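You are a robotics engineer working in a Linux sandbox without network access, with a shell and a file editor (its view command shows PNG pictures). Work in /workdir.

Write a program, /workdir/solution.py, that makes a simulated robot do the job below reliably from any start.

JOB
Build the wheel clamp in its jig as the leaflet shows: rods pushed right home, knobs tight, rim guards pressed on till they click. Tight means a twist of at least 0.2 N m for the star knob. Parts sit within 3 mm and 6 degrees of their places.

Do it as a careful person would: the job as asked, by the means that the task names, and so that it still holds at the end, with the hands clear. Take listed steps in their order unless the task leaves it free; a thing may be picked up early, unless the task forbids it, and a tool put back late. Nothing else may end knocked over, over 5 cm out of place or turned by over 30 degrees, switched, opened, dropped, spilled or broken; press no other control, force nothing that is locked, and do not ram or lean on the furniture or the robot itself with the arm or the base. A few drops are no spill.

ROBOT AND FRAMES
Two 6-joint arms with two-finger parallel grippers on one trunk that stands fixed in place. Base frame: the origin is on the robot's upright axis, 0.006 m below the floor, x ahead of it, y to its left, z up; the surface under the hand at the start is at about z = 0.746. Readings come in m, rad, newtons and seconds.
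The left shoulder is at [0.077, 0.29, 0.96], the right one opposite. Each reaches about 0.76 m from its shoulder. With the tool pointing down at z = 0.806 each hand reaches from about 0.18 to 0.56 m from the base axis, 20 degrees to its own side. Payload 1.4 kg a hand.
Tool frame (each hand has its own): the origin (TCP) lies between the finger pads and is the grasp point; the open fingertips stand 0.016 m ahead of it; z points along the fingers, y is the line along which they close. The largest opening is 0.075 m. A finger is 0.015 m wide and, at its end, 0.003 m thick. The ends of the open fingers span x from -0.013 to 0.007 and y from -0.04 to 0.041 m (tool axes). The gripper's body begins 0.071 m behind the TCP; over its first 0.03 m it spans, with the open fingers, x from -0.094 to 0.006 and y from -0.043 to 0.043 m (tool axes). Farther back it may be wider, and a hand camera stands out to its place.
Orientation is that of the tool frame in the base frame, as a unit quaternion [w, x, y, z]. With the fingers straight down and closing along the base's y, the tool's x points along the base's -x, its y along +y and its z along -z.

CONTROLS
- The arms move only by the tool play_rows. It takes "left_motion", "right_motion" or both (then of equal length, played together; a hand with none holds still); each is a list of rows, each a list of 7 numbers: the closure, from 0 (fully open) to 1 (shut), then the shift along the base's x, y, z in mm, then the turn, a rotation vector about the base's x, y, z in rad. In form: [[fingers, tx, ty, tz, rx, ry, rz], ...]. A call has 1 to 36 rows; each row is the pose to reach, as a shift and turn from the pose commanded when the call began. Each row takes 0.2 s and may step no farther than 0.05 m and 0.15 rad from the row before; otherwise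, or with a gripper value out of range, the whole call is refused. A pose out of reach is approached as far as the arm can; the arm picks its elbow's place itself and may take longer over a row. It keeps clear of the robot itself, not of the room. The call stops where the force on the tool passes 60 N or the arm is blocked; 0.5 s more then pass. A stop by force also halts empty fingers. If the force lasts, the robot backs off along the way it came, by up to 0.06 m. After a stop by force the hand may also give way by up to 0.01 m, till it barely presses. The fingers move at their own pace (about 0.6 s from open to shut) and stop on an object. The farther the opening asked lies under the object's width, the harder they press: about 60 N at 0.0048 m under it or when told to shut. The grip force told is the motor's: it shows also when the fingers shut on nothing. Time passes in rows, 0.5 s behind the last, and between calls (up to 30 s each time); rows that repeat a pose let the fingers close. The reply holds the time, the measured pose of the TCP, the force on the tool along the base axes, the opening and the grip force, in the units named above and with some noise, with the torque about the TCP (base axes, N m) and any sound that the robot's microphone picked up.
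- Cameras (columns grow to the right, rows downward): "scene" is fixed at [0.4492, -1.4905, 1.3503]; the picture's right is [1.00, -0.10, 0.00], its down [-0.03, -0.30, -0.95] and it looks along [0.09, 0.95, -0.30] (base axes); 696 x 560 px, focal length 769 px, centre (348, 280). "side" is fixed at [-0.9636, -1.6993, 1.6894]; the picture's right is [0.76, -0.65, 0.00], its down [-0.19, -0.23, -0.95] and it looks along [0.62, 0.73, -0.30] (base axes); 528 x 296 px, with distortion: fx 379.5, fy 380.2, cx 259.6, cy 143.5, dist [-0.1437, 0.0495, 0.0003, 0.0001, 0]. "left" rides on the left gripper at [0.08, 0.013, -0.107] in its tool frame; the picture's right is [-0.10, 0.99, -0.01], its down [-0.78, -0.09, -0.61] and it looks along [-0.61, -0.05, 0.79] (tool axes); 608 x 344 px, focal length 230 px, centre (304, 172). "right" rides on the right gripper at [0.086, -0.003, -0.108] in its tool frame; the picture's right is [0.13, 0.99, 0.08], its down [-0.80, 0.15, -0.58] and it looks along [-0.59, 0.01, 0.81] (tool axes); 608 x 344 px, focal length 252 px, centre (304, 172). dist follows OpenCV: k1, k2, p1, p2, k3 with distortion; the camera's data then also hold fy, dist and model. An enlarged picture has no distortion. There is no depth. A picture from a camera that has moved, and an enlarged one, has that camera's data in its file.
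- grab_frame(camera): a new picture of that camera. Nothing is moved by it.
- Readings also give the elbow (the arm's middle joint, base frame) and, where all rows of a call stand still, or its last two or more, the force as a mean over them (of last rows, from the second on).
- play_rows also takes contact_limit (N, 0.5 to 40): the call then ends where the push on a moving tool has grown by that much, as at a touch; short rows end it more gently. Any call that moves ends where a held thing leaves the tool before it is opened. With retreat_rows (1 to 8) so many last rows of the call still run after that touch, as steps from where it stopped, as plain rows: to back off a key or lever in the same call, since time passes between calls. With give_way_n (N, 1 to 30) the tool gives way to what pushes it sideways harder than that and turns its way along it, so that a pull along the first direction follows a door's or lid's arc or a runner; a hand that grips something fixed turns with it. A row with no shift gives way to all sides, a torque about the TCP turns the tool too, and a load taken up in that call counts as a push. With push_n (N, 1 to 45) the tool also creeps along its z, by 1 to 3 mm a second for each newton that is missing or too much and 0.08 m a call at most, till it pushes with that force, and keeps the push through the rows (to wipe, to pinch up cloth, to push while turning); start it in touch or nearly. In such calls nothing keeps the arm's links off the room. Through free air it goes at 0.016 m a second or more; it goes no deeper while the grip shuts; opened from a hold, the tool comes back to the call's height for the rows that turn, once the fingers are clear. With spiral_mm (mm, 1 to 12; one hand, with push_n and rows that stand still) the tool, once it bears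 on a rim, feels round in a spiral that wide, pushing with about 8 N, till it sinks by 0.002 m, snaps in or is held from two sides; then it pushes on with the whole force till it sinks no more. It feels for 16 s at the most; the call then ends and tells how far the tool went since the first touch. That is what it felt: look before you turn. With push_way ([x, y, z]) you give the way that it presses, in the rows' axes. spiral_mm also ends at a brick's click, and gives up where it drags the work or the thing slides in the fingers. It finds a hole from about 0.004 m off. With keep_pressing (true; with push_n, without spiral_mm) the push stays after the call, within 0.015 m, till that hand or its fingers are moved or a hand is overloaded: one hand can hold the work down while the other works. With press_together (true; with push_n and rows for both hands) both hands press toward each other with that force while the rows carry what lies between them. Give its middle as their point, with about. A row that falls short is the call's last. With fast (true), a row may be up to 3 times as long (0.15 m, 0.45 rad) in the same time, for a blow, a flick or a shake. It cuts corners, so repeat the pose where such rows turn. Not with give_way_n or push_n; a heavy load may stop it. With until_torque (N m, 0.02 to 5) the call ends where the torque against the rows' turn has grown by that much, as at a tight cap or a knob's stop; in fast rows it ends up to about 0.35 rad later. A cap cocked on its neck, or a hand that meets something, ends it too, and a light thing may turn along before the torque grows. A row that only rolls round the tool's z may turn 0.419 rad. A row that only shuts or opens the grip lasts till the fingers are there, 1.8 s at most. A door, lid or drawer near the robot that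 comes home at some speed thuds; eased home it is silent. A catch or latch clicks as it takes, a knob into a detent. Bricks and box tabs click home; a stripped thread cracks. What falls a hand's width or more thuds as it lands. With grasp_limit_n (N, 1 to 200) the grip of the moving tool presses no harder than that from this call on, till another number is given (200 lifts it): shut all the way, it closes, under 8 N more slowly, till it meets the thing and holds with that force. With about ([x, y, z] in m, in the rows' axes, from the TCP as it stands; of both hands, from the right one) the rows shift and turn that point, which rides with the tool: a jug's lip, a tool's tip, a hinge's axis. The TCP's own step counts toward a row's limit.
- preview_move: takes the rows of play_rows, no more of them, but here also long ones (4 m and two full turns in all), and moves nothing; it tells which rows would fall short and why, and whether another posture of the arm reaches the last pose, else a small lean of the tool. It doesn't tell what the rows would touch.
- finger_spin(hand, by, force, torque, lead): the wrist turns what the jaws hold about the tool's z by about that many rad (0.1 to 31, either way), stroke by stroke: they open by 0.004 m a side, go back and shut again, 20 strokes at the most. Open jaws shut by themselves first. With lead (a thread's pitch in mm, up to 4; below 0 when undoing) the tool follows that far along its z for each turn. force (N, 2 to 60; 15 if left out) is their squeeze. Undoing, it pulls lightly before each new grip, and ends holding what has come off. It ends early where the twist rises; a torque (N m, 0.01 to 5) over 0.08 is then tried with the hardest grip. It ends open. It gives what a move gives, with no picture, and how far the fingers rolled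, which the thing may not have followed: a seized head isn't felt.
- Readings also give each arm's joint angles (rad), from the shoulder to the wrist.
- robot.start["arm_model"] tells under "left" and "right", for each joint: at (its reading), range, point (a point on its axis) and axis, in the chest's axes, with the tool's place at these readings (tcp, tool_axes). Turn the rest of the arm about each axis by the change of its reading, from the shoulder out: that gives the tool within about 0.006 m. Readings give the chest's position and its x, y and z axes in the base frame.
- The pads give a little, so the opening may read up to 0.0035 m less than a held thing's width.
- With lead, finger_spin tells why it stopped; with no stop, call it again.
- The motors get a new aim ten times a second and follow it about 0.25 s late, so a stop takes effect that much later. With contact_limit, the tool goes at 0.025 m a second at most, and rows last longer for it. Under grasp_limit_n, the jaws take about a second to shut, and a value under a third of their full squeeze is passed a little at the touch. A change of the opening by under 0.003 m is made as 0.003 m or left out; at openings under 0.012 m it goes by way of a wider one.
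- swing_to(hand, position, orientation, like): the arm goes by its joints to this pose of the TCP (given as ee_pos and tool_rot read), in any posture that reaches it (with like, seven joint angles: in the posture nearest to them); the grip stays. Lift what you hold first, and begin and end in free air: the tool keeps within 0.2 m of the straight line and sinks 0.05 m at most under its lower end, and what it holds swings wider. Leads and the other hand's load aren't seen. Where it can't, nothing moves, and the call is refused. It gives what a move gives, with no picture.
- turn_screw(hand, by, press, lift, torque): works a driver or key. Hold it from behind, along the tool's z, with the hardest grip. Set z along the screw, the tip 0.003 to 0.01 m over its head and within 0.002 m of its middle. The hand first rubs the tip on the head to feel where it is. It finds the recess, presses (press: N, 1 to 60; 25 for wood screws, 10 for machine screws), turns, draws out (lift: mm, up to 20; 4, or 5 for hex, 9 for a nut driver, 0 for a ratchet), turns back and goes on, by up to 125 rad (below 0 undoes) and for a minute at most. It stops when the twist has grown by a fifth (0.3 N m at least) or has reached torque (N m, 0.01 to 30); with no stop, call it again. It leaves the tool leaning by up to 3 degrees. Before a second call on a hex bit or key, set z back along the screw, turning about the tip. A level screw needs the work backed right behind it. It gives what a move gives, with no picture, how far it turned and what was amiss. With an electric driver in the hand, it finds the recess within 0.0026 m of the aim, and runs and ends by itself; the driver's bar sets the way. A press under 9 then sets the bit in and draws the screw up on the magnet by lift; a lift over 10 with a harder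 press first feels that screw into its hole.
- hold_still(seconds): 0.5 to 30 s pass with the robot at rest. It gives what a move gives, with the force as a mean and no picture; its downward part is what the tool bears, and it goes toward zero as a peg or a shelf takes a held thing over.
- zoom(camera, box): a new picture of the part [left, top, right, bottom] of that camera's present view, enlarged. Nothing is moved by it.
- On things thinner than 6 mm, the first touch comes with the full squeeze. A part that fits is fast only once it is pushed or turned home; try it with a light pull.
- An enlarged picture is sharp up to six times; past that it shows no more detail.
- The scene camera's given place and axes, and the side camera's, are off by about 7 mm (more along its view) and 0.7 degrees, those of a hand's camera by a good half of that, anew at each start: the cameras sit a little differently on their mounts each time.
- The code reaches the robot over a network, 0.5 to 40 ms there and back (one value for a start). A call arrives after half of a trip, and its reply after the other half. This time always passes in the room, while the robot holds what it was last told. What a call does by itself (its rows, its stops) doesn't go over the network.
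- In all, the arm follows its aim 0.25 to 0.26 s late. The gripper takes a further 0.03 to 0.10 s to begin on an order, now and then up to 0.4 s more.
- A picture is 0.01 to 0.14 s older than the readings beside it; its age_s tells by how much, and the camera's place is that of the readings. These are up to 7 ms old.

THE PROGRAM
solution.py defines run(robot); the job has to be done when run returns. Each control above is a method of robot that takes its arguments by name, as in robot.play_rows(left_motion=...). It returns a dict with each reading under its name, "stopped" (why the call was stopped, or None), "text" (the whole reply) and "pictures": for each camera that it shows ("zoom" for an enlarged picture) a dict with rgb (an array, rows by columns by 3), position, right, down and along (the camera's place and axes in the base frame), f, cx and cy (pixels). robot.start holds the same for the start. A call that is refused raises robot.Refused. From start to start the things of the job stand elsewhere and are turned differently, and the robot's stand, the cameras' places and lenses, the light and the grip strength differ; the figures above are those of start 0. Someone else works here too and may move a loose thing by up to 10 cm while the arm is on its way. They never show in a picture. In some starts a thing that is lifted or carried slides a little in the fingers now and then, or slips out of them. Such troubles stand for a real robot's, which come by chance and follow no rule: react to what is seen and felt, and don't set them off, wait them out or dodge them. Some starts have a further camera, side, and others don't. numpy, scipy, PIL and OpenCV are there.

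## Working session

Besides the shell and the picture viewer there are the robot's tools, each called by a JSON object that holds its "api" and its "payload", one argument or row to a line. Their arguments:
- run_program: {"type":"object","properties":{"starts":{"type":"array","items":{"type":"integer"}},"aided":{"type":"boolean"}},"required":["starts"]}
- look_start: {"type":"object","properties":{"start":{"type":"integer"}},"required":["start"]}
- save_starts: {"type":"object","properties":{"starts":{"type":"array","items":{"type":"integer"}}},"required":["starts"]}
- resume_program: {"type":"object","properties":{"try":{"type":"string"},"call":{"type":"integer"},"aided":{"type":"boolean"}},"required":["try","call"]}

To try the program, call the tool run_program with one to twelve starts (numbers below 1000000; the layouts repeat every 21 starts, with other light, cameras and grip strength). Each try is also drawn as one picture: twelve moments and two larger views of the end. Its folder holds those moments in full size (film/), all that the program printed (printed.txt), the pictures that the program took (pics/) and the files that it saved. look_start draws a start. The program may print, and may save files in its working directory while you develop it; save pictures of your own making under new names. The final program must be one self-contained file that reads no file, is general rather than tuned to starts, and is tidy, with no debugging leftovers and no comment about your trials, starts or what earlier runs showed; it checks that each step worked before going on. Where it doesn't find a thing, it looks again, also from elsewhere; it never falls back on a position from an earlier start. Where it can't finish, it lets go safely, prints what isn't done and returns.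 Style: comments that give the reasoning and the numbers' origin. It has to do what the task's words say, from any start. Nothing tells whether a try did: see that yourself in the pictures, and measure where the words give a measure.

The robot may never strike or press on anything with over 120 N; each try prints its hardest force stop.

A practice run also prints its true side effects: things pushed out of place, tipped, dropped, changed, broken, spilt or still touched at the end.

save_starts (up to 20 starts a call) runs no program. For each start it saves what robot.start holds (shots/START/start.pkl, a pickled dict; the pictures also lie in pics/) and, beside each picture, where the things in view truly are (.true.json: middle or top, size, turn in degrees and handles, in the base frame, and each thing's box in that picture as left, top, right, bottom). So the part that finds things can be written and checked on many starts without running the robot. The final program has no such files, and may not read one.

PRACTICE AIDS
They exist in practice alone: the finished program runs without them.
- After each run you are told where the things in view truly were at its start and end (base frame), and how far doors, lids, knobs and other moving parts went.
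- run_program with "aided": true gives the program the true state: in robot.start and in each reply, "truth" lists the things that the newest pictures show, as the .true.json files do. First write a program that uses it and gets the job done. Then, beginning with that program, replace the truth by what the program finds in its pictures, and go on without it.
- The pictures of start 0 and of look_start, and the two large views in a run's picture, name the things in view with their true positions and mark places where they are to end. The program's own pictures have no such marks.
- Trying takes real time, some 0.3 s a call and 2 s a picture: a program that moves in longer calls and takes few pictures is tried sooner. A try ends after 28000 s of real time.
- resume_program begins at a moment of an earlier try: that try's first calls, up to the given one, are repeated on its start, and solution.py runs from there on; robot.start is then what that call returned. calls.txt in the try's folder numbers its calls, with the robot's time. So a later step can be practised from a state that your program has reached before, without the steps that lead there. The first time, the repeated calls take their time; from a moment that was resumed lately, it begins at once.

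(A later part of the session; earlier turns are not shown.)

```bash
cd /workdir && cat src/10_geom.py src/20_shapes.py
```

```text
import itertools
import math

import cv2
import numpy as np
from scipy.linalg import block_diag
from scipy.optimize import least_squares
from scipy.spatial import ConvexHull
from scipy.spatial.transform import Rotation

# ---------------------------------------------------------------------------------------------
# Geometry. Lengths are in mm and angles in rad throughout; poses are 4 x 4 matrices.
# ---------------------------------------------------------------------------------------------

DEG = math.pi / 180
EX, EY, EZ = np.eye(3)


def norm(v):
    return float(np.linalg.norm(v))


def unit(v):
    v = np.asarray(v, float)
    return v / np.maximum(np.linalg.norm(v, axis=-1, keepdims=True), 1e-12)


def rot(vector):
    return cv2.Rodrigues(np.array(vector, float))[0]


def rotvec(matrix):
    return Rotation.from_matrix(matrix).as_rotvec()


def pose(rotation=None, position=(0, 0, 0)):
    T = np.eye(4)
    if rotation is not None:
        T[:3, :3] = rotation
    T[:3, 3] = position
    return T


def inv(T):
    return pose(T[:3, :3].T, -T[:3, :3].T @ T[:3, 3])


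def apply(T, points):
    return np.asarray(points, float) @ T[:3, :3].T + T[:3, 3]


def shifted(T, shift):
    return pose(None, shift) @ T


def turned(T, vector, about=None):
    """T turned by a rotation vector about a point (its own origin by default)."""
    about = T[:3, 3] if about is None else about
    R = rot(vector)
    return pose(R @ T[:3, :3], about + R @ (T[:3, 3] - about))


def nudged(T, twist):
    return pose(rot(twist[3:]) @ T[:3, :3], T[:3, 3] + twist[:3])


def twist_to(A, B):
    """The shift and turn for which nudged(A, twist) is B."""
    return np.concatenate([B[:3, 3] - A[:3, 3], rotvec(B[:3, :3] @ A[:3, :3].T)])


def lever(arm):
    """The matrix that turns a twist about a point into the same twist about point + arm."""
    matrix = np.eye(6)
    matrix[:3, 3:] = np.cross(np.eye(3), arm).T
    return matrix


def spin(axis, angles):
    """Poses turned about the x, y or z axis (0, 1, 2), one for each angle."""
    angles = np.asarray(angles, float)
    T = np.tile(np.eye(4), angles.shape + (1, 1))
    i, j = (axis + 1) % 3, (axis + 2) % 3
    T[..., i, i] = T[..., j, j] = np.cos(angles)
    T[..., j, i], T[..., i, j] = np.sin(angles), -np.sin(angles)
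    return T


def at(x=0.0, y=0.0, z=0.0):
    return pose(None, (x, y, z))


def angle(a, b):
    return math.atan2(norm(np.cross(a, b)), float(np.dot(a, b)))


def arc(a, b):
    """The shortest rotation vector that turns direction a into direction b."""
    axis = np.cross(a, b)
    if norm(axis) < 1e-9:
        axis = np.cross(a, EX if abs(a[0]) < 0.9 else EY)
    return unit(axis) * angle(a, b)


def heading(v):
    return math.atan2(v[1], v[0])


def nearest_rotation(matrix):
    u, _, vt = np.linalg.svd(matrix)
    return u @ vt


def circle(radius, z=0.0, n=36):
    a = np.arange(n) * 2 * math.pi / n
    return np.stack([radius * np.cos(a), radius * np.sin(a), np.full(n, float(z))], 1)


def rectangle(half_x, half_y, z=0.0):
    return np.array([[half_x, -half_y, z], [half_x, half_y, z],
                     [-half_x, half_y, z], [-half_x, -half_y, z]], float)


class Hull:
    """A convex solid, as its corners and its face planes (normal . x + offset <= 0 inside)."""

    def __init__(self, points, planes=None):
        self.points = np.asarray(points, float).reshape(-1, 3)
        if planes is None:
            planes = np.unique(ConvexHull(self.points).equations.round(4), axis=0)
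        self.planes = planes
        self.centre = self.points.mean(0)
        self.radius = math.sqrt(((self.points - self.centre) ** 2).sum(1).max())

    def moved(self, T, grow=0.0):
        normals = self.planes[:, :3] @ T[:3, :3].T
        offsets = self.planes[:, 3] - normals @ T[:3, 3] - grow
        hull = Hull(apply(T, self.points), np.column_stack([normals, offsets]))
        hull.radius += 2 * max(grow, 0)
        return hull


def hidden(eye, points, hulls):
    """Which points lie behind one of the hulls; a point on a hull's own surface is not hidden."""
    rays = points - eye
    lengths = np.linalg.norm(rays, axis=1)
    out = np.zeros(len(points), bool)
    if not hulls or not len(points):
        return out
    centres = np.array([h.centre for h in hulls]) - eye
    radii = np.array([h.radius for h in hulls])[:, None]
    along = centres @ (rays / lengths[:, None]).T
    near = ((centres ** 2).sum(1)[:, None] - along ** 2 < radii ** 2) & (along - radii < lengths)
    for k in np.flatnonzero(near.any(1)):
        chosen = np.flatnonzero(near[k] & ~out)
        planes = hulls[k].planes
        slope = rays[chosen] @ planes[:, :3].T + 1e-12
        t = -(planes[:, :3] @ eye + planes[:, 3] + 0.1) / slope
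        enter = np.where(slope < 0, t, 0).max(1, initial=0)
        leave = np.where(slope > 0, t, 1).min(1, initial=1)
        out[chosen] = enter < leave
    return out


class Shape:
    """A rigid thing: the edges that a camera can see of it, and convex solids that fill it."""

    def __init__(self):
        self.pieces = []
        self.hulls = []

    def add_edges(self, a, b, face_a, face_b, outline_only=False):
        flag = np.full((len(a), 1), float(outline_only))
        self.pieces.append(np.hstack([a, b, np.broadcast_to(face_a, a.shape),
                                      np.broadcast_to(face_b, a.shape), flag]))

    def mark(self, ring, normal):
        """A closed line drawn on a face: a hole's rim or the border of a painted patch."""
        self.add_edges(ring, np.roll(ring, -1, 0), normal, normal)

    def loft(self, rings, round_=False, soft=(), solid=True):
        """A body through a stack of counter-clockwise rings. The sides of a round body, and the
        rings listed in soft, show only where they form the outline."""
        rings = np.asarray(rings, float)
        ahead = np.roll(rings, -1, 1)
        sides = unit(np.cross(ahead[1:] - rings[:-1], rings[1:] - ahead[:-1]))
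        up = unit(np.cross(rings[0] - rings[0].mean(0), ahead[0] - rings[0].mean(0)).sum(0))
        faces = [-up, *sides, up]
        for j, ring in enumerate(rings):
            self.add_edges(ring, ahead[j], faces[j], faces[j + 1], j in soft)
        for j, side in enumerate(sides):
            if (rings[j + 1] - rings[j]).mean(0) @ up > 0.3:
                self.add_edges(rings[j], rings[j + 1], np.roll(side, 1, 0), side, round_)
                if solid:
                    self.hulls.append(Hull(rings[j:j + 2]))

    def block(self, half_x, half_y, bottom, top, x=0.0, y=0.0):
        self.loft([rectangle(half_x, half_y, z) + [x, y, 0] for z in (bottom, top)])

    def lathe(self, profile, T=np.eye(4), n=36, soft=()):
        self.loft([apply(T, circle(r, z, n)) for r, z in profile], round_=n > 8, soft=soft)

    def finish(self, scale=1.0):
        """Scale the shape and cut its edges into pieces short enough to be culled one by one."""
        edges = np.vstack(self.pieces)
        count = np.ceil(np.linalg.norm(edges[:, 3:6] - edges[:, :3], axis=1) / 5).astype(int)
        self.index = np.repeat(np.arange(len(edges)), count)
        self.part = np.concatenate([np.arange(c) for c in count])[:, None]
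        self.count = count[self.index][:, None]
        edges = edges[self.index]
        self.step = (edges[:, 3:6] - edges[:, :3]) / self.count * scale
        self.start = edges[:, :3] * scale + self.part * self.step
        self.face_a, self.face_b = edges[:, 6:9], edges[:, 9:12]
        self.outline_only = edges[:, 12] > 0
        self.hulls = [Hull(h.points * scale, h.planes * [1, 1, 1, scale]) for h in self.hulls]
        self.corners = np.vstack([h.points for h in self.hulls] or [self.start])
        self.bounds = np.array([self.corners.min(0), self.corners.max(0)])
        self.boxes = np.array([(h.points.min(0), h.points.max(0)) for h in self.hulls])
        return self


# ---------------------------------------------------------------------------------------------
# The things of the job. Their dimensions are measured from enlarged pictures of the kit. Kits
# differ in size by some percent as a whole; that factor is found when the jig is measured.
# ---------------------------------------------------------------------------------------------

# Jig frame: on the table under the blue pocket, x along the pockets, y towards the black one.
POCKET_Y = {'end bracket': 121.96, 'head carriage': 0.0, 'sliding bracket': -121.76}
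HALF_WIDTH = {'end bracket': 16.65, 'head carriage': 25.1, 'sliding bracket': 16.65}
PLATE_TOP, POCKET_FLOOR, POCKET_TOP = 7.72, 31.74, 37.98
# Bracket frame: the middle of its underside, with the jig's axes when it is seated.
BRACKET_TOP, BORE_X, BORE_Z, EAR_HOLE_X, STUD_TOP = 29.0, 37.3, 15.2, 73.1, 42.5
# Round parts have z along their axis, from the end that goes on first; a rod from its middle.
ROD_RADIUS, ROD_HALF = 6.4, 158.0
CLAW_PIN, CLAW_SHOULDER, CLAW_LENGTH = 17.8, 49.8, 61.0
GUARD_RADIUS, GUARD_LENGTH = 8.83, 21.37
KNOB_HEIGHT = 28.4


def jig_shape():
    shape = Shape()
    # The plate's edges are rounded, so it only hides things and is not fitted.
    shape.hulls.append(Hull([rectangle(66, 157.6, z) for z in (0, PLATE_TOP - 0.3)]))
    for name, y in POCKET_Y.items():
        half, centre = HALF_WIDTH[name] + 0.52, y * EY
        shape.hulls.append(Hull([rectangle(52.94, half, z) + centre for z in (0, POCKET_FLOOR)]))
        shape.mark(rectangle(46.58, half - 0.35, POCKET_FLOOR + 0.43) + centre, EZ)
        walls = ((54.2, half - 0.13, PLATE_TOP), (half, 52.94, POCKET_FLOOR)) * 2
        for k, (inner, length, foot) in enumerate(walls):
            section = ((inner, foot), (inner + 6.26, PLATE_TOP), (inner + 6.26, POCKET_TOP),
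                       (inner + 1.98, POCKET_TOP), (inner, POCKET_TOP - 2.77))
            shape.loft([apply(at(y=y) @ spin(2, k * 90 * DEG), [(x, end, z) for x, z in section])
                        for end in (length, -length)])
    for x, y in itertools.product((-55.87, 55.87), (-63.81, 61.05)):
        shape.lathe([(5.43, PLATE_TOP), (5.43, 10.47), (5.08, 10.82)], at(x, y), n=6)
    return shape


def holder_shape():
    shape = Shape()
    shape.block(44.7, 104.5, 1.2, 7.4)
    shape.block(14.7, 93, 7.4, 27.8, x=20.6)
    for y in np.arange(-1.5, 2) * 52.3:
        shape.mark(circle(5.2, 27.8) + [20.6, y, 0], EZ)
    return shape


def rack_shape():
    shape = Shape()
    shape.block(6.9, 94.4, 0, 3.8)
    for y in (-101.6, 101.6):
        shape.block(36.8, 7.2, 0, 12.7, y=y)
        for x in (-32.2, -13.9, 13.9, 32.2):
            shape.block(1.6, 7.2, 12.7, 17.9, x, y)
    return shape


def leaflet_shape():
    """An A3 sheet in the plane x = 0, with some of its stand behind it."""
    shape = Shape()
    sheet = np.array([(0, -211, 0), (0, 211, 0), (0, 211, 300), (0, -211, 300)], float)
    shape.mark(sheet, -EX)
    shape.hulls.append(Hull([sheet, sheet + 20 * EX]))
    return shape


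def bracket_shape(name):
    shape, half = Shape(), HALF_WIDTH[name]
    shape.block(53.55, half, 0, BRACKET_TOP)
    for side in (-1, 1):
        bore = at(side * BORE_X, 0, BORE_Z) @ spin(0, -90 * DEG)
        shape.mark(apply(bore, circle(7.0, -half)), -EY)
        if name == 'end bracket':
            shape.lathe([(8.36, half), (8.36, half + 2.66)], bore)
        else:
            shape.mark(apply(bore, circle(7.0, half)), EY)
        if name == 'head carriage':
            shape.lathe([(5.7, BRACKET_TOP), (5.7, 36.5), (5.2, 37)], at(side * 42.05))
        else:
            ear = [(53.55, -15.7), (82.3, -12.05), (88.6, -5.6)]
            ear += [(x, -y) for x, y in ear[::-1]]
            shape.loft([[(side * x, side * y, z) for x, y in ear] for z in (9.4, BRACKET_TOP)])
            shape.mark(circle(4.95, BRACKET_TOP) + side * EAR_HOLE_X * EX, EZ)
    if name != 'end bracket':
        shape.lathe([(3.1, BRACKET_TOP), (3.1, STUD_TOP - 0.5), (2.6, STUD_TOP)], n=24)
    return shape


def rod_shape():
    shape = Shape()
    shape.lathe([(4.3, -ROD_HALF), (ROD_RADIUS, 3.5 - ROD_HALF),
                 (ROD_RADIUS, ROD_HALF - 3.5), (4.3, ROD_HALF)])
    return shape


def claw_shape():
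    shape = Shape()
    shape.lathe([(3.8, 0), (4.55, 1), (4.55, CLAW_PIN), (9.95, CLAW_PIN), (9.95, 22.1),
                 (9.55, 22.5), (7.81, 22.5), (7.81, 49.4), (7.4, CLAW_SHOULDER),
                 (4.69, CLAW_SHOULDER), (4.69, 59.4), (3.85, CLAW_LENGTH)])
    return shape


def guard_shape():
    shape = Shape()
    shape.lathe([(8.43, 0), (GUARD_RADIUS, 0.4), (GUARD_RADIUS, 13.84), (6.57, 15.73),
                 (6.57, 17.57), (8.36, 19.37), (7.45, GUARD_LENGTH)], soft=(1,))
    shape.mark(circle(5.3), -EZ)
    return shape


def knob_shape():
    shape = Shape()
    shape.lathe([(8.26, 0.4), (8.26, 15.25)])
    star = 16.72 + 1.85 * np.cos(6 * np.arange(72) * 5 * DEG)
    levels = ((1, 15.25), (1, 25.5), (0.856, KNOB_HEIGHT))
    shape.loft([circle(k * star, z, 72) for k, z in levels], round_=True, soft=(1,), solid=False)
    shape.hulls.append(Hull([circle(k * 14.5, z, 12) for k, z in levels]))
    for lobes in spin(2, np.arange(3) * 60 * DEG):
        shape.hulls.append(Hull([apply(lobes, rectangle(17, 2.8, z)) for z in (15.25, 25.5)]))
    return shape


def finger_edges(gap):
    """The edges of the hand's own fingers that its camera sees, in the tool frame."""
    shape = Shape()
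    wires = ([(7.0, 2.91, 15), (7.19, 7.61, -11.93), (7.45, 22.16, -47.3), (7.49, 23.65, -52)],
             [(-3.55, 0.03, 15.5), (-17.37, 0.08, 0), (-40, 1.67, -24.98)],
             [(5.5, 0.24, 16), (-2.55, 0.24, 16)], [(7, 0.3, 15.35), (7, 2.6, 15.35)])
    for wire, side in itertools.product(wires, (-1, 1)):
        points = (np.array(wire) + gap / 2 * EY) * [1, side, 1]
        shape.add_edges(points[:-1], points[1:], EX, EX)
    return shape.finish()


# A finger is a wedge. At each z of the tool: the x of its thin far edge, and its thickness at
# the straight edge (x = 7) that faces the camera.
FINGER_Z, FINGER_FAR, FINGER_THICK = (-52, -16, 0, 16), (-90, -40, -20, -3.5), (24, 9.3, 5.6, 2.9)


def finger_hulls(gap):
    """Solids round the fingers and the palm: what the camera cannot see past."""
    sections = np.array([[(7.3, 0, z), (7.3, thick, z), (far, 0, z), (far, 3, z)]
                         for z, far, thick in zip(FINGER_Z, FINGER_FAR, FINGER_THICK)])
    hulls = [Hull((sections[k:k + 2] + gap / 2 * EY) * [1, side, 1])
             for k in range(3) for side in (-1, 1)]
    return hulls + [Hull([rectangle(54, 64, z) - 41 * EX for z in (-90, -52)])]


def hand_balls(gap, mount):
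    """Balls (x, y, z, radius) that cover the fingers, the gripper's body and its camera."""
    balls = []
    for z in (15, 11, 6, 0, -7, -15, -25, -37, -50):
        radius = 1 + 0.08 * (15 - z)
        far, thick = np.interp(z, FINGER_Z, FINGER_FAR), np.interp(z, FINGER_Z, FINGER_THICK)
        inner, outer = gap / 2 + radius, gap / 2 + thick - radius / 2
        spots = [(6.5, inner), *np.linspace((6.5, outer), (far + 0.5, inner + 1), 3 + (z < 5))]
        balls += [(x, side * y, z, radius) for x, y in spots for side in (-1, 1)]
    for y in np.linspace(-1, 1, 5) * max(40, gap / 2 + 16):
        balls += [(x, y, z, 13) for x, z in ((-86, -64), (-55, -70), (-25, -70), (4, -64), (6, -90))]
    # The camera is a cube of 24 mm behind its lens, on a thin bracket from the wrist.
    balls += [(*p, 6) for p in apply(mount, list(itertools.product((-8, 8), (-8, 8), (-4, -22))))]
    balls += [(*p, 10) for p in np.linspace(apply(mount, (0, 22, -20)), (5, 0, -122), 4)]
    balls += [(-44, 0, -115, 38), (-44, 0, -170, 50), (-100, 0, -170, 40)]
    return np.array(balls)
```

```bash
cd /workdir && cat src/25_kinds.py src/30_fit.py
```

```text
def facing(towards, tilt):
    """Tool poses whose fingers close level and lean by `tilt` from straight down to a heading."""
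    return spin(2, towards) @ spin(1, math.pi - np.asarray(tilt))


def grips(frame, reach, tilts):
    """Tool poses that take a part from above at the origin of `frame`, closing along its y, with
    the lowest corner of the fingers `reach` mm below that point."""
    tip, corners = np.array([1, 0, 10]), np.array([[7, 0, 16], [-3.5, 0, 16]])
    poses = []
    for G in facing(0, np.array(tilts) * DEG):
        down = -G[2, :3]
        pad = tip + down * (((corners - tip) @ down).max() - reach)
        poses.append(frame @ G @ at(*-pad))
    return poses


class Kind:
    """What all things of one name share.
    twins: the turns that leave such a thing looking the same.
    rests: the poses in which it can lie on the plane z = 0, first the one in which it is built in.
    grips: (cost, width between the fingers, tool poses in the thing's frame)."""

    def __init__(self, name, shape, scale, twins=np.eye(4)[None], rests=(np.eye(4),), grips=()):
        self.name, self.shape, self.twins = name, shape.finish(scale), twins
        self.round = len(twins) >= 36
        self.middle = self.shape.bounds.mean(0)
        self.rests = np.array(rests)
        self.grips = np.array([G for _, _, poses in grips for G in poses]).reshape(-1, 4, 4)
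        self.costs = np.array([cost for cost, _, poses in grips for _ in poses])
        self.widths = np.array([width * scale for _, width, poses in grips for _ in poses])
        self.rests[:, :3, 3] *= scale
        self.grips[:, :3, 3] *= scale

    def balls(self, T=np.eye(4)):
        """Points all through the box round the thing, as balls without a radius."""
        grid = itertools.product(*(np.linspace(a, b, 2 + int((b - a) / 14)) for a, b in self.shape.bounds.T))
        return np.pad(apply(T, list(grid)), ((0, 0), (0, 1)))

    def period(self, rest):
        """Just short of the turn about the upright after which it looks the same, lying so."""
        return next(turn - 1e-6 for turn in np.array([10, 60, 180, 360]) * DEG
                    if np.abs(self.twins - inv(rest) @ spin(2, turn) @ rest).max((1, 2)).min() < 1e-6)


def make_kinds(scale):
    def turns(count):
        return spin(2, np.arange(count) * 2 * math.pi / count)

    def sideways(z, reach, tilts):
        """Grips on a round part that lies on its side, from either end."""
        return [G for end in turns(2) for G in grips(at(z=z) @ spin(1, 90 * DEG) @ end, reach, tilts)]

    # Past -30 degrees the gripper's body would meet the table, past 55 the camera.
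    tilts = range(-30, 56, 5)
    lying = spin(1, -90 * DEG)
    stand = Shape()
    stand.block(163, 470, 700, 833)
    kinds = [Kind('jig', jig_shape(), scale), Kind('holder', holder_shape(), scale),
             Kind('rack', rack_shape(), scale, turns(2)), Kind('stand', stand, 1.0),
             Kind('leaflet', leaflet_shape(), 1.0, rests=[spin(1, 29 * DEG)])]
    for name, half in HALF_WIDTH.items():
        ways = 2 if name == 'end bracket' else 1
        kinds.append(Kind(name, bracket_shape(name), scale, turns(3 - ways), grips=[
            (0, 2 * half, grips(at(z=21) @ way, 11, tilts[2:])) for way in turns(ways)] + [
            (1, 2 * half, grips(way @ at(x=-20, z=23), 9, (40, 45, 50, 55))) for way in turns(ways)]))
    kinds.append(Kind('guide rod', rod_shape(), scale,
                      np.vstack([turns(36), spin(0, math.pi) @ turns(36)]), [at(z=ROD_RADIUS) @ lying],
                      [(0, 2 * ROD_RADIUS, sideways(25, 4.6, tilts[4:15:2]))]))
    kinds.append(Kind('star knob', knob_shape(), scale, turns(6), grips=[
        (abs(turn) / 60, 37, grips(spin(2, turn * DEG) @ at(z=21), 7, tilts[::2])
         + grips(spin(2, turn * DEG) @ at(x=-4, z=22), 5, (50, 53, 56))) for turn in (0, -15, 15, 30)]))
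    kinds.append(Kind('clamp claw', claw_shape(), scale, turns(36), grips=[
        (0, 15.6, grips(at(z=36), 10, tilts) + grips(at(z=45), 7, (55, 58, 61, 64)))]))
    kinds.append(Kind('rim guard', guard_shape(), scale, turns(36),
                      [np.eye(4), at(z=GUARD_RADIUS) @ lying, at(z=GUARD_LENGTH) @ spin(1, math.pi)],
                      [(0, 2 * GUARD_RADIUS, grips(at(z=9), 7, tilts)),
                       (0, 2 * GUARD_RADIUS, sideways(8, 6, tilts)),
                       (1, 2 * GUARD_RADIUS, grips(at(z=7) @ spin(1, math.pi), 7, tilts)),
                       (1, GUARD_LENGTH, [G for way in (-90, 90) for G in grips(
                           at(z=GUARD_LENGTH / 2) @ spin(1, 90 * DEG) @ spin(2, way * DEG), 6.5, tilts)])]))
    return {kind.name: kind for kind in kinds}


class Thing:
    def __init__(self, kind, T):
        self.kind, self.T = kind, T
        self.name, self.shape = kind.name, kind.shape
        self.seat = None  # where it belongs, once it has been built in

    @property
    def loose(self):
        return len(self.kind.grips) > 0 and self.seat is None

    @property
    def middle(self):
        return apply(self.T, self.kind.middle)

    @property
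    def corners(self):
        return apply(self.T, self.shape.corners)

    @property
    def box(self):
        half = np.abs(self.T[:3, :3]) @ np.ptp(self.shape.bounds, axis=0) / 2
        return self.middle - half, self.middle + half

    @property
    def marks(self):
        """A few points spread over the thing."""
        return self.corners[np.linspace(0, len(self.shape.corners) - 1, 12).astype(int)]

    def distance(self, points, far):
        """How far points are from the thing, exact up to `far` mm."""
        def outside(p, boxes):
            low, high = boxes.transpose(1, 2, 0)[..., None]
            beyond = np.maximum(low - p[:, None], p[:, None] - high)
            return (np.sqrt((np.maximum(beyond, 0) ** 2).sum(0)) + np.minimum(beyond.max(0), 0)).min(0)

        local = self.T[:3, :3].T @ (points - self.T[:3, 3]).T
        out = outside(local, self.shape.bounds[None])
        near = np.flatnonzero(out < far)
        out[near] = outside(local[:, near].copy(), self.shape.boxes)
        return out


# ---------------------------------------------------------------------------------------------
# Fitting shapes to pictures. Colours and light change, edges do not, so a thing's pose is found
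# by laying its projected edges onto the picture's edges.
# ---------------------------------------------------------------------------------------------

EDGE_BINS = 12
EDGE_HALF = 2.5  # grey levels per pixel at which an edge counts half: just above the grain


class View:
    """One picture, with the camera's pose T and the solids of the hand that block its sight."""

    def __init__(self, rgb, f, cx, cy, T, blockers=()):
        self.rgb, self.f, self.T = rgb, f, T
        self.centre = np.array([cx, cy]) - 0.5
        self.size = np.array(rgb.shape[1::-1])
        self.blockers = list(blockers)  # in the camera's own frame
        self.cache = {}

    @property
    def eye(self):
        return self.T[:3, 3]

    def project(self, points):
        local = apply(inv(self.T), points)
        return self.centre + self.f * local[..., :2] / np.maximum(local[..., 2:], 1.0)

    def ray(self, pixels):
        flat = (np.asarray(pixels, float) - self.centre) / self.f
        return unit(np.concatenate([flat, np.ones_like(flat[..., :1])], -1)) @ self.T[:3, :3].T

    def at_height(self, pixels, z):
        rays = self.ray(pixels)
        return self.eye + rays * (z - self.eye[2]) / np.minimum(rays[..., 2:], -1e-3)

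    def inside(self, pixels, border=3):
        return ((pixels >= border) & (pixels < self.size - 1 - border)).all(-1)

    def sees(self, points, others=()):
        points = np.asarray(points, float).reshape(-1, 3)
        seen = self.inside(self.project(points))
        seen[seen] = ~hidden(np.zeros(3), apply(inv(self.T), points[seen]), self.blockers)
        seen[seen] = ~hidden(self.eye, points[seen], list(others))
        return seen

    def tensor(self, level):
        """The colour structure tensor (xx, xy, yy) of the picture, halved `level` times."""
        if ('tensor', level) not in self.cache:
            image = self.rgb.astype(np.float32)
            for _ in range(level):
                image = cv2.resize(image, None, fx=0.5, fy=0.5, interpolation=cv2.INTER_AREA)
            image = cv2.GaussianBlur(image, (0, 0), 0.6 if level else 0.8)
            gx = cv2.Sobel(image, cv2.CV_32F, 1, 0, scale=1 / 8)
            gy = cv2.Sobel(image, cv2.CV_32F, 0, 1, scale=1 / 8)
            self.cache['tensor', level] = np.dstack(
                [(a * b) @ np.full(3, 1 / 3, np.float32) for a, b in ((gx, gx), (gx, gy), (gy, gy))])
        return self.cache['tensor', level]

    def responses(self, level):
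        """For each edge direction, a map of how clearly (0 to 1) such an edge runs there."""
        if ('responses', level) not in self.cache:
            maps = []
            for a in np.arange(EDGE_BINS) * math.pi / EDGE_BINS:
                clear = edge_strength(self.tensor(level), math.cos(a), math.sin(a))[1]
                maps.append(cv2.GaussianBlur(clear, (0, 0), 0.8))
            self.cache['responses', level] = np.array(maps)
        return self.cache['responses', level]


def edge_strength(tensor, nx, ny):
    """The gradient across an edge with this normal, and how clear and well aligned it is."""
    xx, xy, yy = tensor[..., 0], tensor[..., 1], tensor[..., 2]
    across = np.maximum(xx * (nx * nx) + xy * (2 * nx * ny) + yy * (ny * ny), 0)
    along = np.sqrt(np.maximum(xx + yy - across, 0))
    across = np.sqrt(across)
    aligned = np.maximum(across - 1.5 * along, 0)
    return across, aligned ** 2 / (across * aligned + EDGE_HALF ** 2)


def edge_samples(shape, T, view, others=(), most=400, spacing=2.5):
    """Points spread over the shape's visible edges: where they lie on the shape, their pixels,
    the edges' normals in the picture, and the index of each one's piece of edge."""
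    M = inv(view.T) @ T
    eye = inv(M)[:3, 3]
    sight = eye - shape.start
    front_a = (sight * shape.face_a).sum(1) > 0
    front_b = (sight * shape.face_b).sum(1) > 0
    index = np.flatnonzero(np.where(shape.outline_only, front_a != front_b, front_a | front_b))
    a = apply(M, shape.start[index])
    b = a + shape.step[index] @ M[:3, :3].T
    pa, pb = (view.centre + view.f * c[:, :2] / np.maximum(c[:, 2:], 1.0) for c in (a, b))
    keep = (a[:, 2] > 20) & (view.inside(pa) | view.inside(pb))
    index, pa, run = index[keep], pa[keep], (pb - pa)[keep]
    ends = np.concatenate([[0], np.cumsum(np.linalg.norm(run, axis=1))])
    spacing = max(spacing, ends[-1] / most)
    places = np.arange(spacing / 2, ends[-1], spacing)
    k = np.searchsorted(ends, places) - 1
    t = ((places - ends[k]) / (ends[k + 1] - ends[k]))[:, None]
    points = shape.start[index[k]] + t * shape.step[index[k]]
    world = apply(T, points)
    seen = ~hidden(eye, points, shape.hulls)
    seen[seen] = view.sees(world[seen], others)
    normals = unit(run[k][seen][:, ::-1] * [1, -1])
    return points[seen], view.project(world[seen]), normals, index[k][seen]


def edge_candidates(view, pixels, normals, reach, level):
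    """Edges met along each normal within `reach` pixels of that level: their offsets in
    full-size pixels, and their clearness."""
    size = 2 ** level
    steps = np.arange(-reach - 1, reach + 2)
    places = (pixels[:, None] + 0.5) / size - 0.5 + steps[:, None] * normals[:, None]
    tensor = cv2.remap(view.tensor(level), places.astype(np.float32), None, cv2.INTER_LINEAR,
                       borderMode=cv2.BORDER_REPLICATE)
    across, clear = edge_strength(tensor, normals[:, :1], normals[:, 1:])
    left, mid, right = across[:, :-2], across[:, 1:-1], across[:, 2:]
    # The cameras sharpen, which leaves a weak echo beside every strong edge.
    strongest = cv2.dilate(across, np.ones((1, 7), np.uint8))[:, 1:-1]
    peak = (mid > left) & (mid >= right) & (mid > 0.25 * strongest)
    fine = np.clip(0.5 * (left - right) / np.minimum(left - 2 * mid + right, -1e-6), -0.5, 0.5)
    return (steps[1:-1] + fine) * size, clear[:, 1:-1] * peak


def edge_bins(normals):
    return np.round(np.arctan2(normals[:, 1], normals[:, 0]) * EDGE_BINS / math.pi).astype(int) % EDGE_BINS


def shift_scores(view, pixels, normals, reach, level):
    """The mean edge response of a template for every shift within `reach` pixels of that level."""
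    maps = view.responses(level)
    places = np.round((pixels + 0.5) / 2 ** level - 0.5).astype(int)
    total = np.zeros((2 * reach + 1, 2 * reach + 1), np.float32)
    for (x, y), b in zip(places.tolist(), edge_bins(normals).tolist()):
        top, left = max(reach - y, 0), max(reach - x, 0)
        patch = maps[b, y - reach + top:y + reach + 1, x - reach + left:x + reach + 1]
        total[top:top + patch.shape[0], left:left + patch.shape[1]] += patch
    return total / max(len(places), 1)


def spread(shift, turn, axes=np.eye(3), pivot=(0, 0, 0)):
    """The information matrix of a pose that is known to these standard deviations along the given
    axes, at a point that lies `pivot` from its origin."""
    weights = block_diag(*(np.diag(np.ones(3) / deviation) @ axes.T for deviation in (shift, turn)))
    weights = weights @ lever(pivot)
    return weights.T @ weights


class Fit:
    """A fitted pose T, the share of its edges that were found (score), how many edge points
    were in sight (count), and the information matrix that the pictures give on the pose."""

    def __init__(self, T, score=0.0, count=0, info=np.zeros((6, 6))):
        self.T, self.score, self.count, self.info = T, score, count, info


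# Stages of a fit: picture level, and the first and last width (pixels) of the matching window.
STAGES = ((2, 2.5, 1.2), (1, 2.2, 1.0), (0, 2.0, 1.0), (0, 1.0, 0.7))


def refine(shape, T, views, prior, others=(), level=1, believed=None, most=400, give=0.004):
    """Pull a pose onto the edges in the views, from coarse (`level`) to fine. `prior` is the
    information matrix that ties it to the pose `believed`. The shape's size may be off by the
    share `give`; that limits what its size in a picture tells of its distance."""
    believed = T if believed is None else believed
    prior = block_diag(prior, 1 / give ** 2)
    fit = Fit(T)
    for level, wide, narrow in STAGES[2 - level:]:
        size, found = 2 ** level, []
        for view in views:
            points, pixels, normals, _ = edge_samples(shape, T, view, others, most)
            if len(points) < 6:
                continue
            arm = points @ T[:3, :3].T
            local = apply(inv(view.T), arm + T[:3, 3])
            slope = np.column_stack([normals, -(normals * local[:, :2]).sum(1) / local[:, 2]])
            slope = (slope * view.f / local[:, 2:]) @ view.T[:3, :3].T
            found.append((np.column_stack([slope, np.cross(arm, slope), (slope * arm).sum(1)]),
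                          *edge_candidates(view, pixels, normals, int(3 * wide), level)))
        if not found:
            return Fit(T)
        jacobian, offsets, clear = (np.vstack(column) for column in zip(*found))
        # Neighbouring points err alike, so all together count as some 30 points of 0.4 pixels.
        trust = min(1.0, 30 / len(offsets)) / (0.4 * size) ** 2
        start, step = np.r_[twist_to(believed, T), 0], np.zeros(7)
        for width in np.geomspace(wide, narrow, 10) * size:
            miss = offsets - (jacobian @ step)[:, None]
            likely = clear * np.exp(-0.5 * (miss / width) ** 2)
            total = likely.sum(1)
            target = (likely * offsets).sum(1) / (total + 1e-9)
            weighted = jacobian.T * (trust * total / (total + 0.15))
            info = weighted @ jacobian
            step = np.linalg.solve(info + prior, weighted @ target - prior @ start)
        T = nudged(T, step[:6])
        miss = offsets - (jacobian @ step)[:, None]
        score = (clear * np.exp(-0.5 * (miss / size) ** 2)).max(1).mean()
        fit = Fit(T, float(score), len(offsets), info[:6, :6])
    return fit


def slide(shape, T, view, reach, level, others=(), peaks=1):
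    """Slide a pose across the line of sight, by up to `reach` mm, to where its edges match best.
    Returns (score, pose) for the best few places."""
    _, pixels, normals, _ = edge_samples(shape, T, view, others, most=200)
    if len(pixels) < 6:
        return []
    depth = max(apply(inv(view.T), T[:3, 3])[2], 60)
    pixel = depth / view.f * 2 ** level
    cells = int(np.clip(reach / pixel, 1, 80))
    scores = shift_scores(view, pixels, normals, cells, level)
    ys, xs = np.nonzero(scores >= cv2.dilate(scores, np.ones((5, 5), np.uint8)))
    best = np.argsort(-scores[ys, xs])[:peaks]
    return [(float(scores[y, x]), shifted(T, view.T[:3, :2] @ [x - cells, y - cells] * pixel))
            for y, x in zip(ys[best], xs[best])]


def slide_along(shape, T, views, reach, others=()):
    """Slide a rod along its axis to where its ends show, and its long sides stop."""
    half, shifts = shape.bounds[1, 2], np.arange(-reach, reach, 0.5)
    scores = -1e-3 * np.abs(shifts)
    for view in views:
        points, _, normals, _ = edge_samples(shape, T, view, others)
        inward = half - np.abs(points[:, 2])
        rim, side = inward < 4, (inward >= 4) & (inward < 16)
        for chosen, outward, weight in ((rim, 0, 1.0), (side, 0, 0.5), (side, 18, -0.5)):
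            if chosen.sum() > 5:
                moves = shifts[:, None] + outward * np.sign(points[chosen, 2])
                pixels = view.project(apply(T, points[chosen] + moves[..., None] * EZ))
                x, y = np.moveaxis(np.clip((pixels + 0.5) // 2, 0, view.size // 2 - 1).astype(int), 2, 0)
                scores += weight * view.responses(1)[edge_bins(normals[chosen]), y, x].mean(1)
    return T @ at(z=shifts[scores.argmax()])
```

```bash
cd /workdir && cat src/40_arm.py src/50_bench.py
```

```text
# ---------------------------------------------------------------------------------------------
# The arms. Link lengths and joint ranges are those of robot.start["arm_model"], put into a
# closed form: a turn about the upright, three pitch joints, a sideways joint and a roll.
# ---------------------------------------------------------------------------------------------

ARM_BASE = {'left': (60, 300, 960), 'right': (60, -300, 960)}
SHOULDER, UPPER_ARM, FOREARM, WRIST_LINK, ELBOW_BEND = 20, 264, 252.2, 73.8, 0.2398
TOOL = at(44, 0, 166.6)  # the tool frame, seen from the middle of the wrist
# The elbow is kept a little short of straight, where it could flip over.
JOINT_LOW = np.array([-1.9, -1.536, ELBOW_BEND + 0.15, -1.536, -1.536, -2.059])
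JOINT_HIGH = np.array([1.9, 2.059, 3.054, 1.536, 1.536, 2.059])
WIDEST_GAP = 75
STIFFNESS = np.array([335, 335, 335, 12, 12, 12])  # N m per rad of lag, by the force readings

# How an arm differs from its readings: joint offsets, sag of each joint per N m of its load, a
# twist of its whole working space and a twist of the camera on its bracket. These are the usual
# values and their spreads; the actual ones are measured at each start.
OFFSETS, SAG, SPACE_TWIST, CAMERA_TWIST = (slice(6 * k, 6 * k + 6) for k in range(4))
USUAL_ERRORS = np.r_[np.zeros(6), np.array([0, 0.03, 0.025, 0.35, 0.4, 0]) * DEG, np.zeros(12)]
ERROR_SPREAD = np.r_[np.array([0.7, 0.7, 0.7, 4, 4, 4, 0.01, 0.02, 0.02, 0.2, 0.4, 0.01]) * DEG,
                     15, 15, 15, np.full(3, 0.6 * DEG), 5, 5, 5, np.full(3, 0.4 * DEG)]
SPACE_MIDDLE = np.array([400, 0, -100])
# The twist of the space moves no joint by more than this, so it fades as the elbow straightens.
MOST_TWIST = 0.14


class Trouble(Exception):
    """A step did not work out."""


def links(q):
    """The frames of the six joints and of the tool, seen from the arm's base."""
    q = np.moveaxis(np.asarray(q, float), -1, 0)
    steps = (spin(2, q[0]), at(x=SHOULDER) @ spin(1, q[1]),
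             at(z=UPPER_ARM) @ spin(1, q[2] - ELBOW_BEND), at(z=FOREARM) @ spin(1, q[3] + ELBOW_BEND),
             at(z=WRIST_LINK) @ spin(0, q[4]), spin(2, q[5]), TOOL)
    return list(itertools.accumulate(steps, np.matmul))


def joints_for(T):
    """Joint angles for tool poses seen from the arm's base; too far gives a straight elbow."""
    wrist = T @ inv(TOOL)
    turn = np.arctan2(wrist[..., 1, 3], wrist[..., 0, 3])
    M = spin(2, -turn) @ wrist
    pitch = np.arctan2(M[..., 0, 2], M[..., 2, 2]) % (2 * math.pi)
    out = M[..., 0, 3] - SHOULDER - WRIST_LINK * np.sin(pitch)
    up = M[..., 2, 3] - WRIST_LINK * np.cos(pitch)
    bend = np.arccos(np.clip((out ** 2 + up ** 2 - UPPER_ARM ** 2 - FOREARM ** 2)
                             / (2 * UPPER_ARM * FOREARM), -1, 1))
    lift = np.arctan2(out, up) - np.arctan2(FOREARM * np.sin(bend), UPPER_ARM + FOREARM * np.cos(bend))
    return np.stack([turn, lift, bend + ELBOW_BEND, pitch - lift - bend - ELBOW_BEND,
                     -np.arcsin(np.clip(M[..., 1, 2], -1, 1)),
                     np.arctan2(M[..., 1, 0], M[..., 1, 1])], -1)


def joint_twists(frames):
    """The tool's twist for a unit turn of each joint, one joint to a row."""
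    points = np.stack([frame[..., :3, 3] for frame in frames], -2)
    axes = np.stack([frame[..., :3, k] for frame, k in zip(frames, (2, 1, 1, 1, 0, 2))], -2)
    return np.concatenate([np.cross(axes, points[..., 6:, :] - points[..., :6, :]), axes], -1)


def joint_errors(q, errors, most_twist=MOST_TWIST):
    """By how much the joints truly stand off their readings q."""
    frames = links(q)
    points, jacobian = np.stack([frame[..., :3, 3] for frame in frames], -2), joint_twists(frames)
    # Rough weights (kN) of the links behind each joint, taken at their middles.
    weights = 9.8e-3 * np.array([[0], [1.4], [1.0], [0.5], [0.4], [0.7]])
    middles = (points[..., :6, :] + points[..., 1:, :]) / 2
    middles[..., 4:, :] = points[..., 4:6, :] + frames[6][..., None, :3, 2] * [[20], [80]]
    behind = np.triu(np.ones((6, 6)))
    moments = behind @ (weights * middles) - behind @ weights * points[..., :6, :]
    loads = (np.cross(moments, -EZ) * jacobian[..., 3:]).sum(-1)
    twist = errors[SPACE_TWIST] + np.zeros_like(loads)
    twist[..., :3] += np.cross(twist[..., 3:], points[..., 6, :] - SPACE_MIDDLE)
    twisted = np.linalg.solve(jacobian.swapaxes(-1, -2) + 1e-6 * np.eye(6), twist[..., None])[..., 0]
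    twisted /= np.maximum(np.abs(twisted).max(-1, keepdims=True) / most_twist, 1)
    return errors[OFFSETS] + errors[SAG] * loads + twisted


def camera_pose(picture):
    axes = np.array([picture['right'], picture['down'], picture['along']]).T
    return pose(nearest_rotation(axes), 1000 * np.array(picture['position']))


def eased(count):
    """Fractions of a way for about `count` rows at full pace, with a soft start and end."""
    if count <= 1:
        return np.ones(1)
    paces = np.r_[0.35, 0.7, np.ones(math.ceil(max(count - 2, 0))), 0.65, 0.3]
    return np.cumsum(paces) / paces.sum()


class Arm:
    """One arm with its gripper and camera. `reading` and `aim` (the commanded pose) are in the
    robot's own terms; all other poses are true ones, with the arm's errors taken out."""

    def __init__(self, robot, side):
        self.robot, self.side = robot, side
        self.base = at(*ARM_BASE[side])
        self.errors = USUAL_ERRORS.copy()
        self.sounds = []
        self.load, self.hold = None, None  # the thing in the fingers, and its pose in the tool frame
        self.take(robot.start)
        self.aim, self.opening = self.reading, self.gap
        self.wide = robot.start['pictures'][side]
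        self.told_mount = inv(self.reading) @ camera_pose(self.wide)

    def take(self, reply):
        w, x, y, z = reply[self.side + '_tool_rot']
        self.reading = pose(Rotation.from_quat([x, y, z, w]).as_matrix(),
                            1000 * np.array(reply[self.side + '_ee_pos']))
        self.gap = 1000 * reply[self.side + '_finger_gap']
        self.force = np.array(reply[self.side + '_force'], float)
        self.torque = np.array(reply[self.side + '_ft_torque'], float)
        self.stopped = reply.get('stopped')
        self.sounds += [word for word in ('click', 'thud', 'crack') if word in reply.get('text', '')]
        if self.load:
            self.load.T = self.tool @ self.hold

    @property
    def mount(self):
        return inv(nudged(np.eye(4), self.errors[CAMERA_TWIST])) @ self.told_mount

    @property
    def q(self):
        return joints_for(inv(self.base) @ self.reading)

    @property
    def tool(self):
        return self.true_pose(self.reading)

    def true_pose(self, reading, most_twist=MOST_TWIST):
        q = joints_for(inv(self.base) @ reading)
        return self.base @ links(q + joint_errors(q, self.errors, most_twist))[6]

    def joints(self, T, rounds=3):
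        """The joint readings at which the tool truly stands at T, and how far (rad) the nearest
        joint then is from its limit: below zero, T is out of reach."""
        true = joints_for(inv(self.base) @ T)
        q = true - self.errors[OFFSETS]
        for _ in range(rounds):
            q = true - joint_errors(q, self.errors)
        slack = np.minimum(q - JOINT_LOW, JOINT_HIGH - q).min(-1)
        return q, np.minimum(slack, 3 * (true[..., 2] - ELBOW_BEND - 0.05))

    def skeleton(self, q):
        """Points from the elbow to the fingers; no part of the arm is over 65 mm from them."""
        frames = [self.base @ frame for frame in links(q)]
        elbow, bend, wrist = (frame[..., :3, 3] for frame in frames[2:5])
        hand = [frames[6][..., :3, :] @ (x, 0, z, 1) for x, z in ((-50, -90), (70, -115), (-20, -35))]
        return np.stack([*np.linspace(elbow, bend, 5), wrist, *hand], -2)

    def play(self, aims, **options):
        """Play one row for each aim. Calls are kept short, so no turn in them nears 180 degrees."""
        closure = float(np.clip(1 - self.opening / WIDEST_GAP, 0, 1))
        for first in range(0, len(aims), 30):
            part = aims[first:first + 30]
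            rows = [[closure, *twist_to(self.aim, aim).tolist()] for aim in part]
            self.take(self.robot.play_rows(**{self.side + '_motion': rows}, **options))
            self.aim = self.reading if self.stopped else part[-1]
            if self.stopped:
                raise Trouble(f'the {self.side} arm was stopped: {self.stopped}')

    def follow(self, path):
        """Move through closely spaced joint readings, at 28 mm or 0.1 rad a row."""
        aims = self.base @ links(path)[6]
        steps = [twist_to(a, b) for a, b in zip(aims, aims[1:])]
        rows = np.cumsum([0] + [max(norm(s[:3]) / 28, norm(s[3:]) / 0.1, joint / 0.1, 1e-6)
                                for s, joint in zip(steps, np.abs(np.diff(path, axis=0)).max(1))])
        path = np.column_stack([np.interp(eased(rows[-1]) * rows[-1], rows, q) for q in path.T])
        self.play(self.base @ links(np.vstack([path, path[-1:]]))[6])

    def shift(self, twist, pace=12.0, about=None):
        """Move the aim by a shift (3 numbers) or a twist (6), at `pace` mm a row."""
        twist = np.r_[twist, np.zeros(6 - len(twist))]
        count = max(norm(twist[:3]), 150 * norm(twist[3:])) / pace
        pivot = self.aim[:3, 3] + (0 if about is None else about - self.tool[:3, 3])
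        self.play([shifted(turned(self.aim, t * twist[3:], pivot), t * twist[:3]) for t in eased(count)])

    def reading_for(self, T):
        q, slack = self.joints(T)
        if np.min(slack) < -0.04:
            raise Trouble(f'out of the {self.side} arm\'s reach')
        return self.base @ links(q)[6]

    def go(self, T, pace=12.0):
        """Aim straight at T. The soft joints then rest a few mm short of it."""
        self.shift(twist_to(self.aim, self.reading_for(T)), pace)

    def settle(self, T, within=0.6, rise=1.0, tries=6):
        """Correct the aim till the tool is at T: `within` mm sideways and `rise` mm in height."""
        wanted = self.reading_for(T)
        for _ in range(tries):
            miss = twist_to(self.reading, wanted)
            if norm(miss[:2]) < within and abs(miss[2]) < rise and norm(miss[3:]) < 1.5 * within * DEG:
                return True
            self.shift(0.8 * miss)
        return False

    def push(self, T, force, torque=(0, 0, 0), rows=4):
        """Aim so that the tool, if it is held at T, presses with this force and torque. Just
        aiming deeper would not do: the wrist is so soft that it only pushes along the fingers."""
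        q = self.joints(T)[0]
        q += joint_twists(links(q)) @ np.r_[np.divide(force, 1000), torque] / STIFFNESS
        first = joints_for(inv(self.base) @ self.aim)
        rows = max(rows, math.ceil(np.abs(q - first).sum() / 0.1))
        self.play(self.base @ links(np.linspace(first, q, rows + 1)[1:])[6])

    def set_gap(self, gap):
        self.opening = min(gap, WIDEST_GAP)
        self.play([self.aim] * 2)

    def view(self, picture=None, tool=None):
        """The view that a picture gives, or without one the view to expect from a tool pose."""
        lens = picture or self.wide
        if picture:
            self.reading = camera_pose(picture) @ inv(self.told_mount)
        blockers = [hull.moved(inv(self.mount), 1.2) for hull in finger_hulls(self.gap)]
        view = View(np.asarray(lens['rgb']), lens['f'], lens['cx'], lens['cy'],
                    (self.tool if tool is None else tool) @ self.mount, blockers)
        view.arm, view.reading = self, self.reading
        return view

    def look(self, points=None, margin=8.0):
        """Take a picture, enlarged so that it just holds the points with `margin` mm round them."""
        if points is None:
            return self.view(self.robot.grab_frame(camera=self.side)['pictures'][self.side])
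        wide = self.view()
        pixels = np.clip(wide.project(points) + 0.5, 0, wide.size)
        border = margin * wide.f / max(apply(inv(wide.T), points)[:, 2].mean(), 50)
        low, high = pixels.min(0) - border, pixels.max(0) + border
        size = wide.size * np.clip(((high - low) / wide.size).max(), 1 / 6, 1)
        corner = np.clip((low + high - size) / 2, 0, wide.size - size)
        reply = self.robot.zoom(camera=self.side, box=[*corner.tolist(), *(corner + size).tolist()])
        return self.view(reply['pictures']['zoom'])


# ---------------------------------------------------------------------------------------------
# The bench: what stands where, and how a hand gets about without touching it.
# ---------------------------------------------------------------------------------------------

ROOMY = 21.0  # mm of clearance beyond which more is of no use
SIGHT = 18 * DEG  # the middle of the camera's free sight, from the tool's z towards the fingers


class Bench:
    def __init__(self, robot):
        self.arms = [Arm(robot, 'right'), Arm(robot, 'left')]
        self.scale = 1.0
        self.kinds = make_kinds(self.scale)
        self.things = []
        self.jig = None
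        self.table = 746.0  # as the task gives it, till it is measured
        self.border = None  # of the mat, as lines
        self.unseen = 90.0  # till the bench is surveyed, anything up to this height may stand on it

    def on_mat(self, points):
        """How far points lie inside the mat's border."""
        return -(points[..., :2] @ self.border[:, :2].T + self.border[:, 2]).max(-1)

    def but(self, thing):
        return [other for other in self.things if other is not thing]

    def hulls(self, without=None, near=None):
        """The solids that may hide something; with `near`, only those within 200 mm of it."""
        return [hull.moved(thing.T) for thing in self.but(without)
                if near is None or thing.distance(near[None], 0)[0] < 200
                for hull in thing.shape.hulls]

    def clearance(self, tools, balls, things, table=True):
        """For each tool pose, the least distance of the balls that ride on it from the things."""
        centres = (tools[:, :3].transpose(1, 0, 2).reshape(-1, 4)
                   @ np.vstack([balls[:, :3].T, np.ones(len(balls))])).reshape(3, -1)
        radii = np.tile(balls[:, 3], len(tools))
        lows, highs = centres - radii - ROOMY, centres + radii + ROOMY
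        free = ROOMY + np.minimum(lows[2] - self.table - self.unseen, 0) * table
        least, most = lows.min(1, initial=np.inf), highs.max(1, initial=-np.inf)
        for thing in things:
            low, high = thing.box
            if (least < high).all() and (most > low).all():
                near = np.flatnonzero((lows[2] < high[2]) & (lows[1] < high[1]) & (highs[1] > low[1])
                                      & (lows[0] < high[0]) & (highs[0] > low[0]))
                gaps = thing.distance(centres[:, near].T, ROOMY + radii[near]) - radii[near]
                free[near] = np.minimum(free[near], gaps)
        return free.reshape(len(tools), len(balls)).min(1)

    def other(self, arm):
        return self.arms[arm is self.arms[0]]

    def apart(self, arm, q):
        """For each posture, how far the arm stays from the other one."""
        other = self.other(arm).skeleton(self.other(arm).q)
        return np.linalg.norm(arm.skeleton(q)[:, :, None] - other, axis=3).min((1, 2)) - 2 * 65

    def balls(self, arm, gap=None):
        """The hand and what it holds, as balls in the tool frame."""
        balls = hand_balls(max(arm.gap, arm.opening) if gap is None else gap, arm.mount)
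        if arm.load is None:
            return balls
        return np.vstack([balls, arm.load.kind.balls(arm.hold)])

    def travel(self, arm, T):
        """Bring the tool to T through free air: up, across and down, as low as is safe."""
        balls = self.balls(arm)
        ends = np.array([arm.true_pose(arm.aim), T])
        first, last = joints_for(inv(arm.base) @ np.array([arm.aim, arm.reading_for(T)]))
        best = (-math.inf, None)
        for height in self.table + np.array([0, 60, 90, 120, 150, 180, 220, 270]):
            for drawn_in in (0, 0.15, 0.35):
                over = ends.copy()
                over[:, 2, 3] = np.maximum(over[:, 2, 3], height)
                over[:, :2, 3] += drawn_in * (arm.base[:2, 3] - over[:, :2, 3])
                stops = [first, *np.clip(arm.joints(over)[0], JOINT_LOW + 0.03, JOINT_HIGH - 0.03), last]
                path = np.vstack([np.linspace(a, b, 2 + int(np.abs(b - a).max() / 0.025))
                                  for a, b in zip(stops, stops[1:])])
                tools = arm.true_pose(arm.base @ links(path)[6])
                free = np.minimum(self.clearance(tools, balls, self.but(arm.load)), self.apart(arm, path))
                gone = np.cumsum(np.r_[0, np.linalg.norm(np.diff(tools[:, :3, 3], axis=0), axis=1)])
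                # The ends may be tight; away from them the path has to gain room, up to 18 mm.
                needed = np.minimum(np.minimum(free[0] + gone / 5, free[-1] + (gone[-1] - gone) / 5) - 2, 18)
                spare = (free - needed).min()
                if spare >= 0:
                    return arm.follow(path)
                if spare > best[0] and free.min() > min(free[0], free[-1], 6) - 3:
                    best = (spare, path)
        if best[1] is None:
            raise Trouble(f'no free way for the {arm.side} hand')
        arm.follow(best[1])

    def park(self, arm):
        """Hold a hand high over its own side of the bench, out of the other one's way."""
        outward = math.copysign(25 * DEG, arm.base[1, 3])
        T = arm.base @ spin(2, outward) @ at(260, 0, 0) @ facing(0, 15 * DEG)
        if norm(twist_to(arm.tool, T)[:3]) > 30:
            self.travel(arm, T)

    def viewpoints(self, arm, point, distances, slopes, rolls=(0,)):
        """Reachable, free tool poses that show a point in the camera's free sight, along lines
        `slopes` degrees from the upright. Returns them with their joint readings."""
        grid = np.array(list(itertools.product(distances, slopes, range(-180, 180, 15), rolls)), float)
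        slope, towards, roll = grid[:, 1:].T * DEG
        tools = facing(towards, slope) @ spin(2, roll)
        tools[:, :3, 3] = point - grid[:, :1] * tools[:, :3, 2]
        tools = tools @ spin(1, SIGHT) @ at(*-arm.mount[:3, 3])
        q, slack = arm.joints(tools)
        good = (slack > 0.1) & (tools[:, 0, 3] > 170) & (np.abs(q[:, 0]) < 1.3) & (self.apart(arm, q) > 30)
        good[good] = self.clearance(tools[good], self.balls(arm), self.but(arm.load)) > 20
        return tools[good], q[good]

    def vantage(self, arm, thing, marks, distances=(220, 280, 340, 400), slopes=(25, 40, 55)):
        """Tool poses from which the camera sees these points of a thing, and a cost for each."""
        middle = marks.mean(0)
        tools, q = self.viewpoints(arm, middle, distances, slopes)
        eyes = (tools @ arm.mount)[:, :3, 3]
        other = self.other(arm)
        hulls = self.hulls(thing, middle) + [hull.moved(other.tool) for hull in finger_hulls(other.gap)]
        costs = np.linalg.norm(eyes - middle, axis=1) / 150 + np.abs(q[:, 4:]).sum(1)
        return tools, costs + 8 * np.array([hidden(eye, marks, hulls).mean() for eye in eyes])

    def face(self, thing, marks):
        """Bring whichever camera does it best into sight of these points; returns its arm."""
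        offers = [(cost, arm, T) for arm in self.arms for T, cost in zip(*self.vantage(arm, thing, marks))]
        if not offers:
            raise Trouble(f'no camera can get near the {thing.name}')
        _, arm, T = min(offers, key=lambda offer: offer[0])
        self.park(self.other(arm))
        self.travel(arm, T)
        return arm
```

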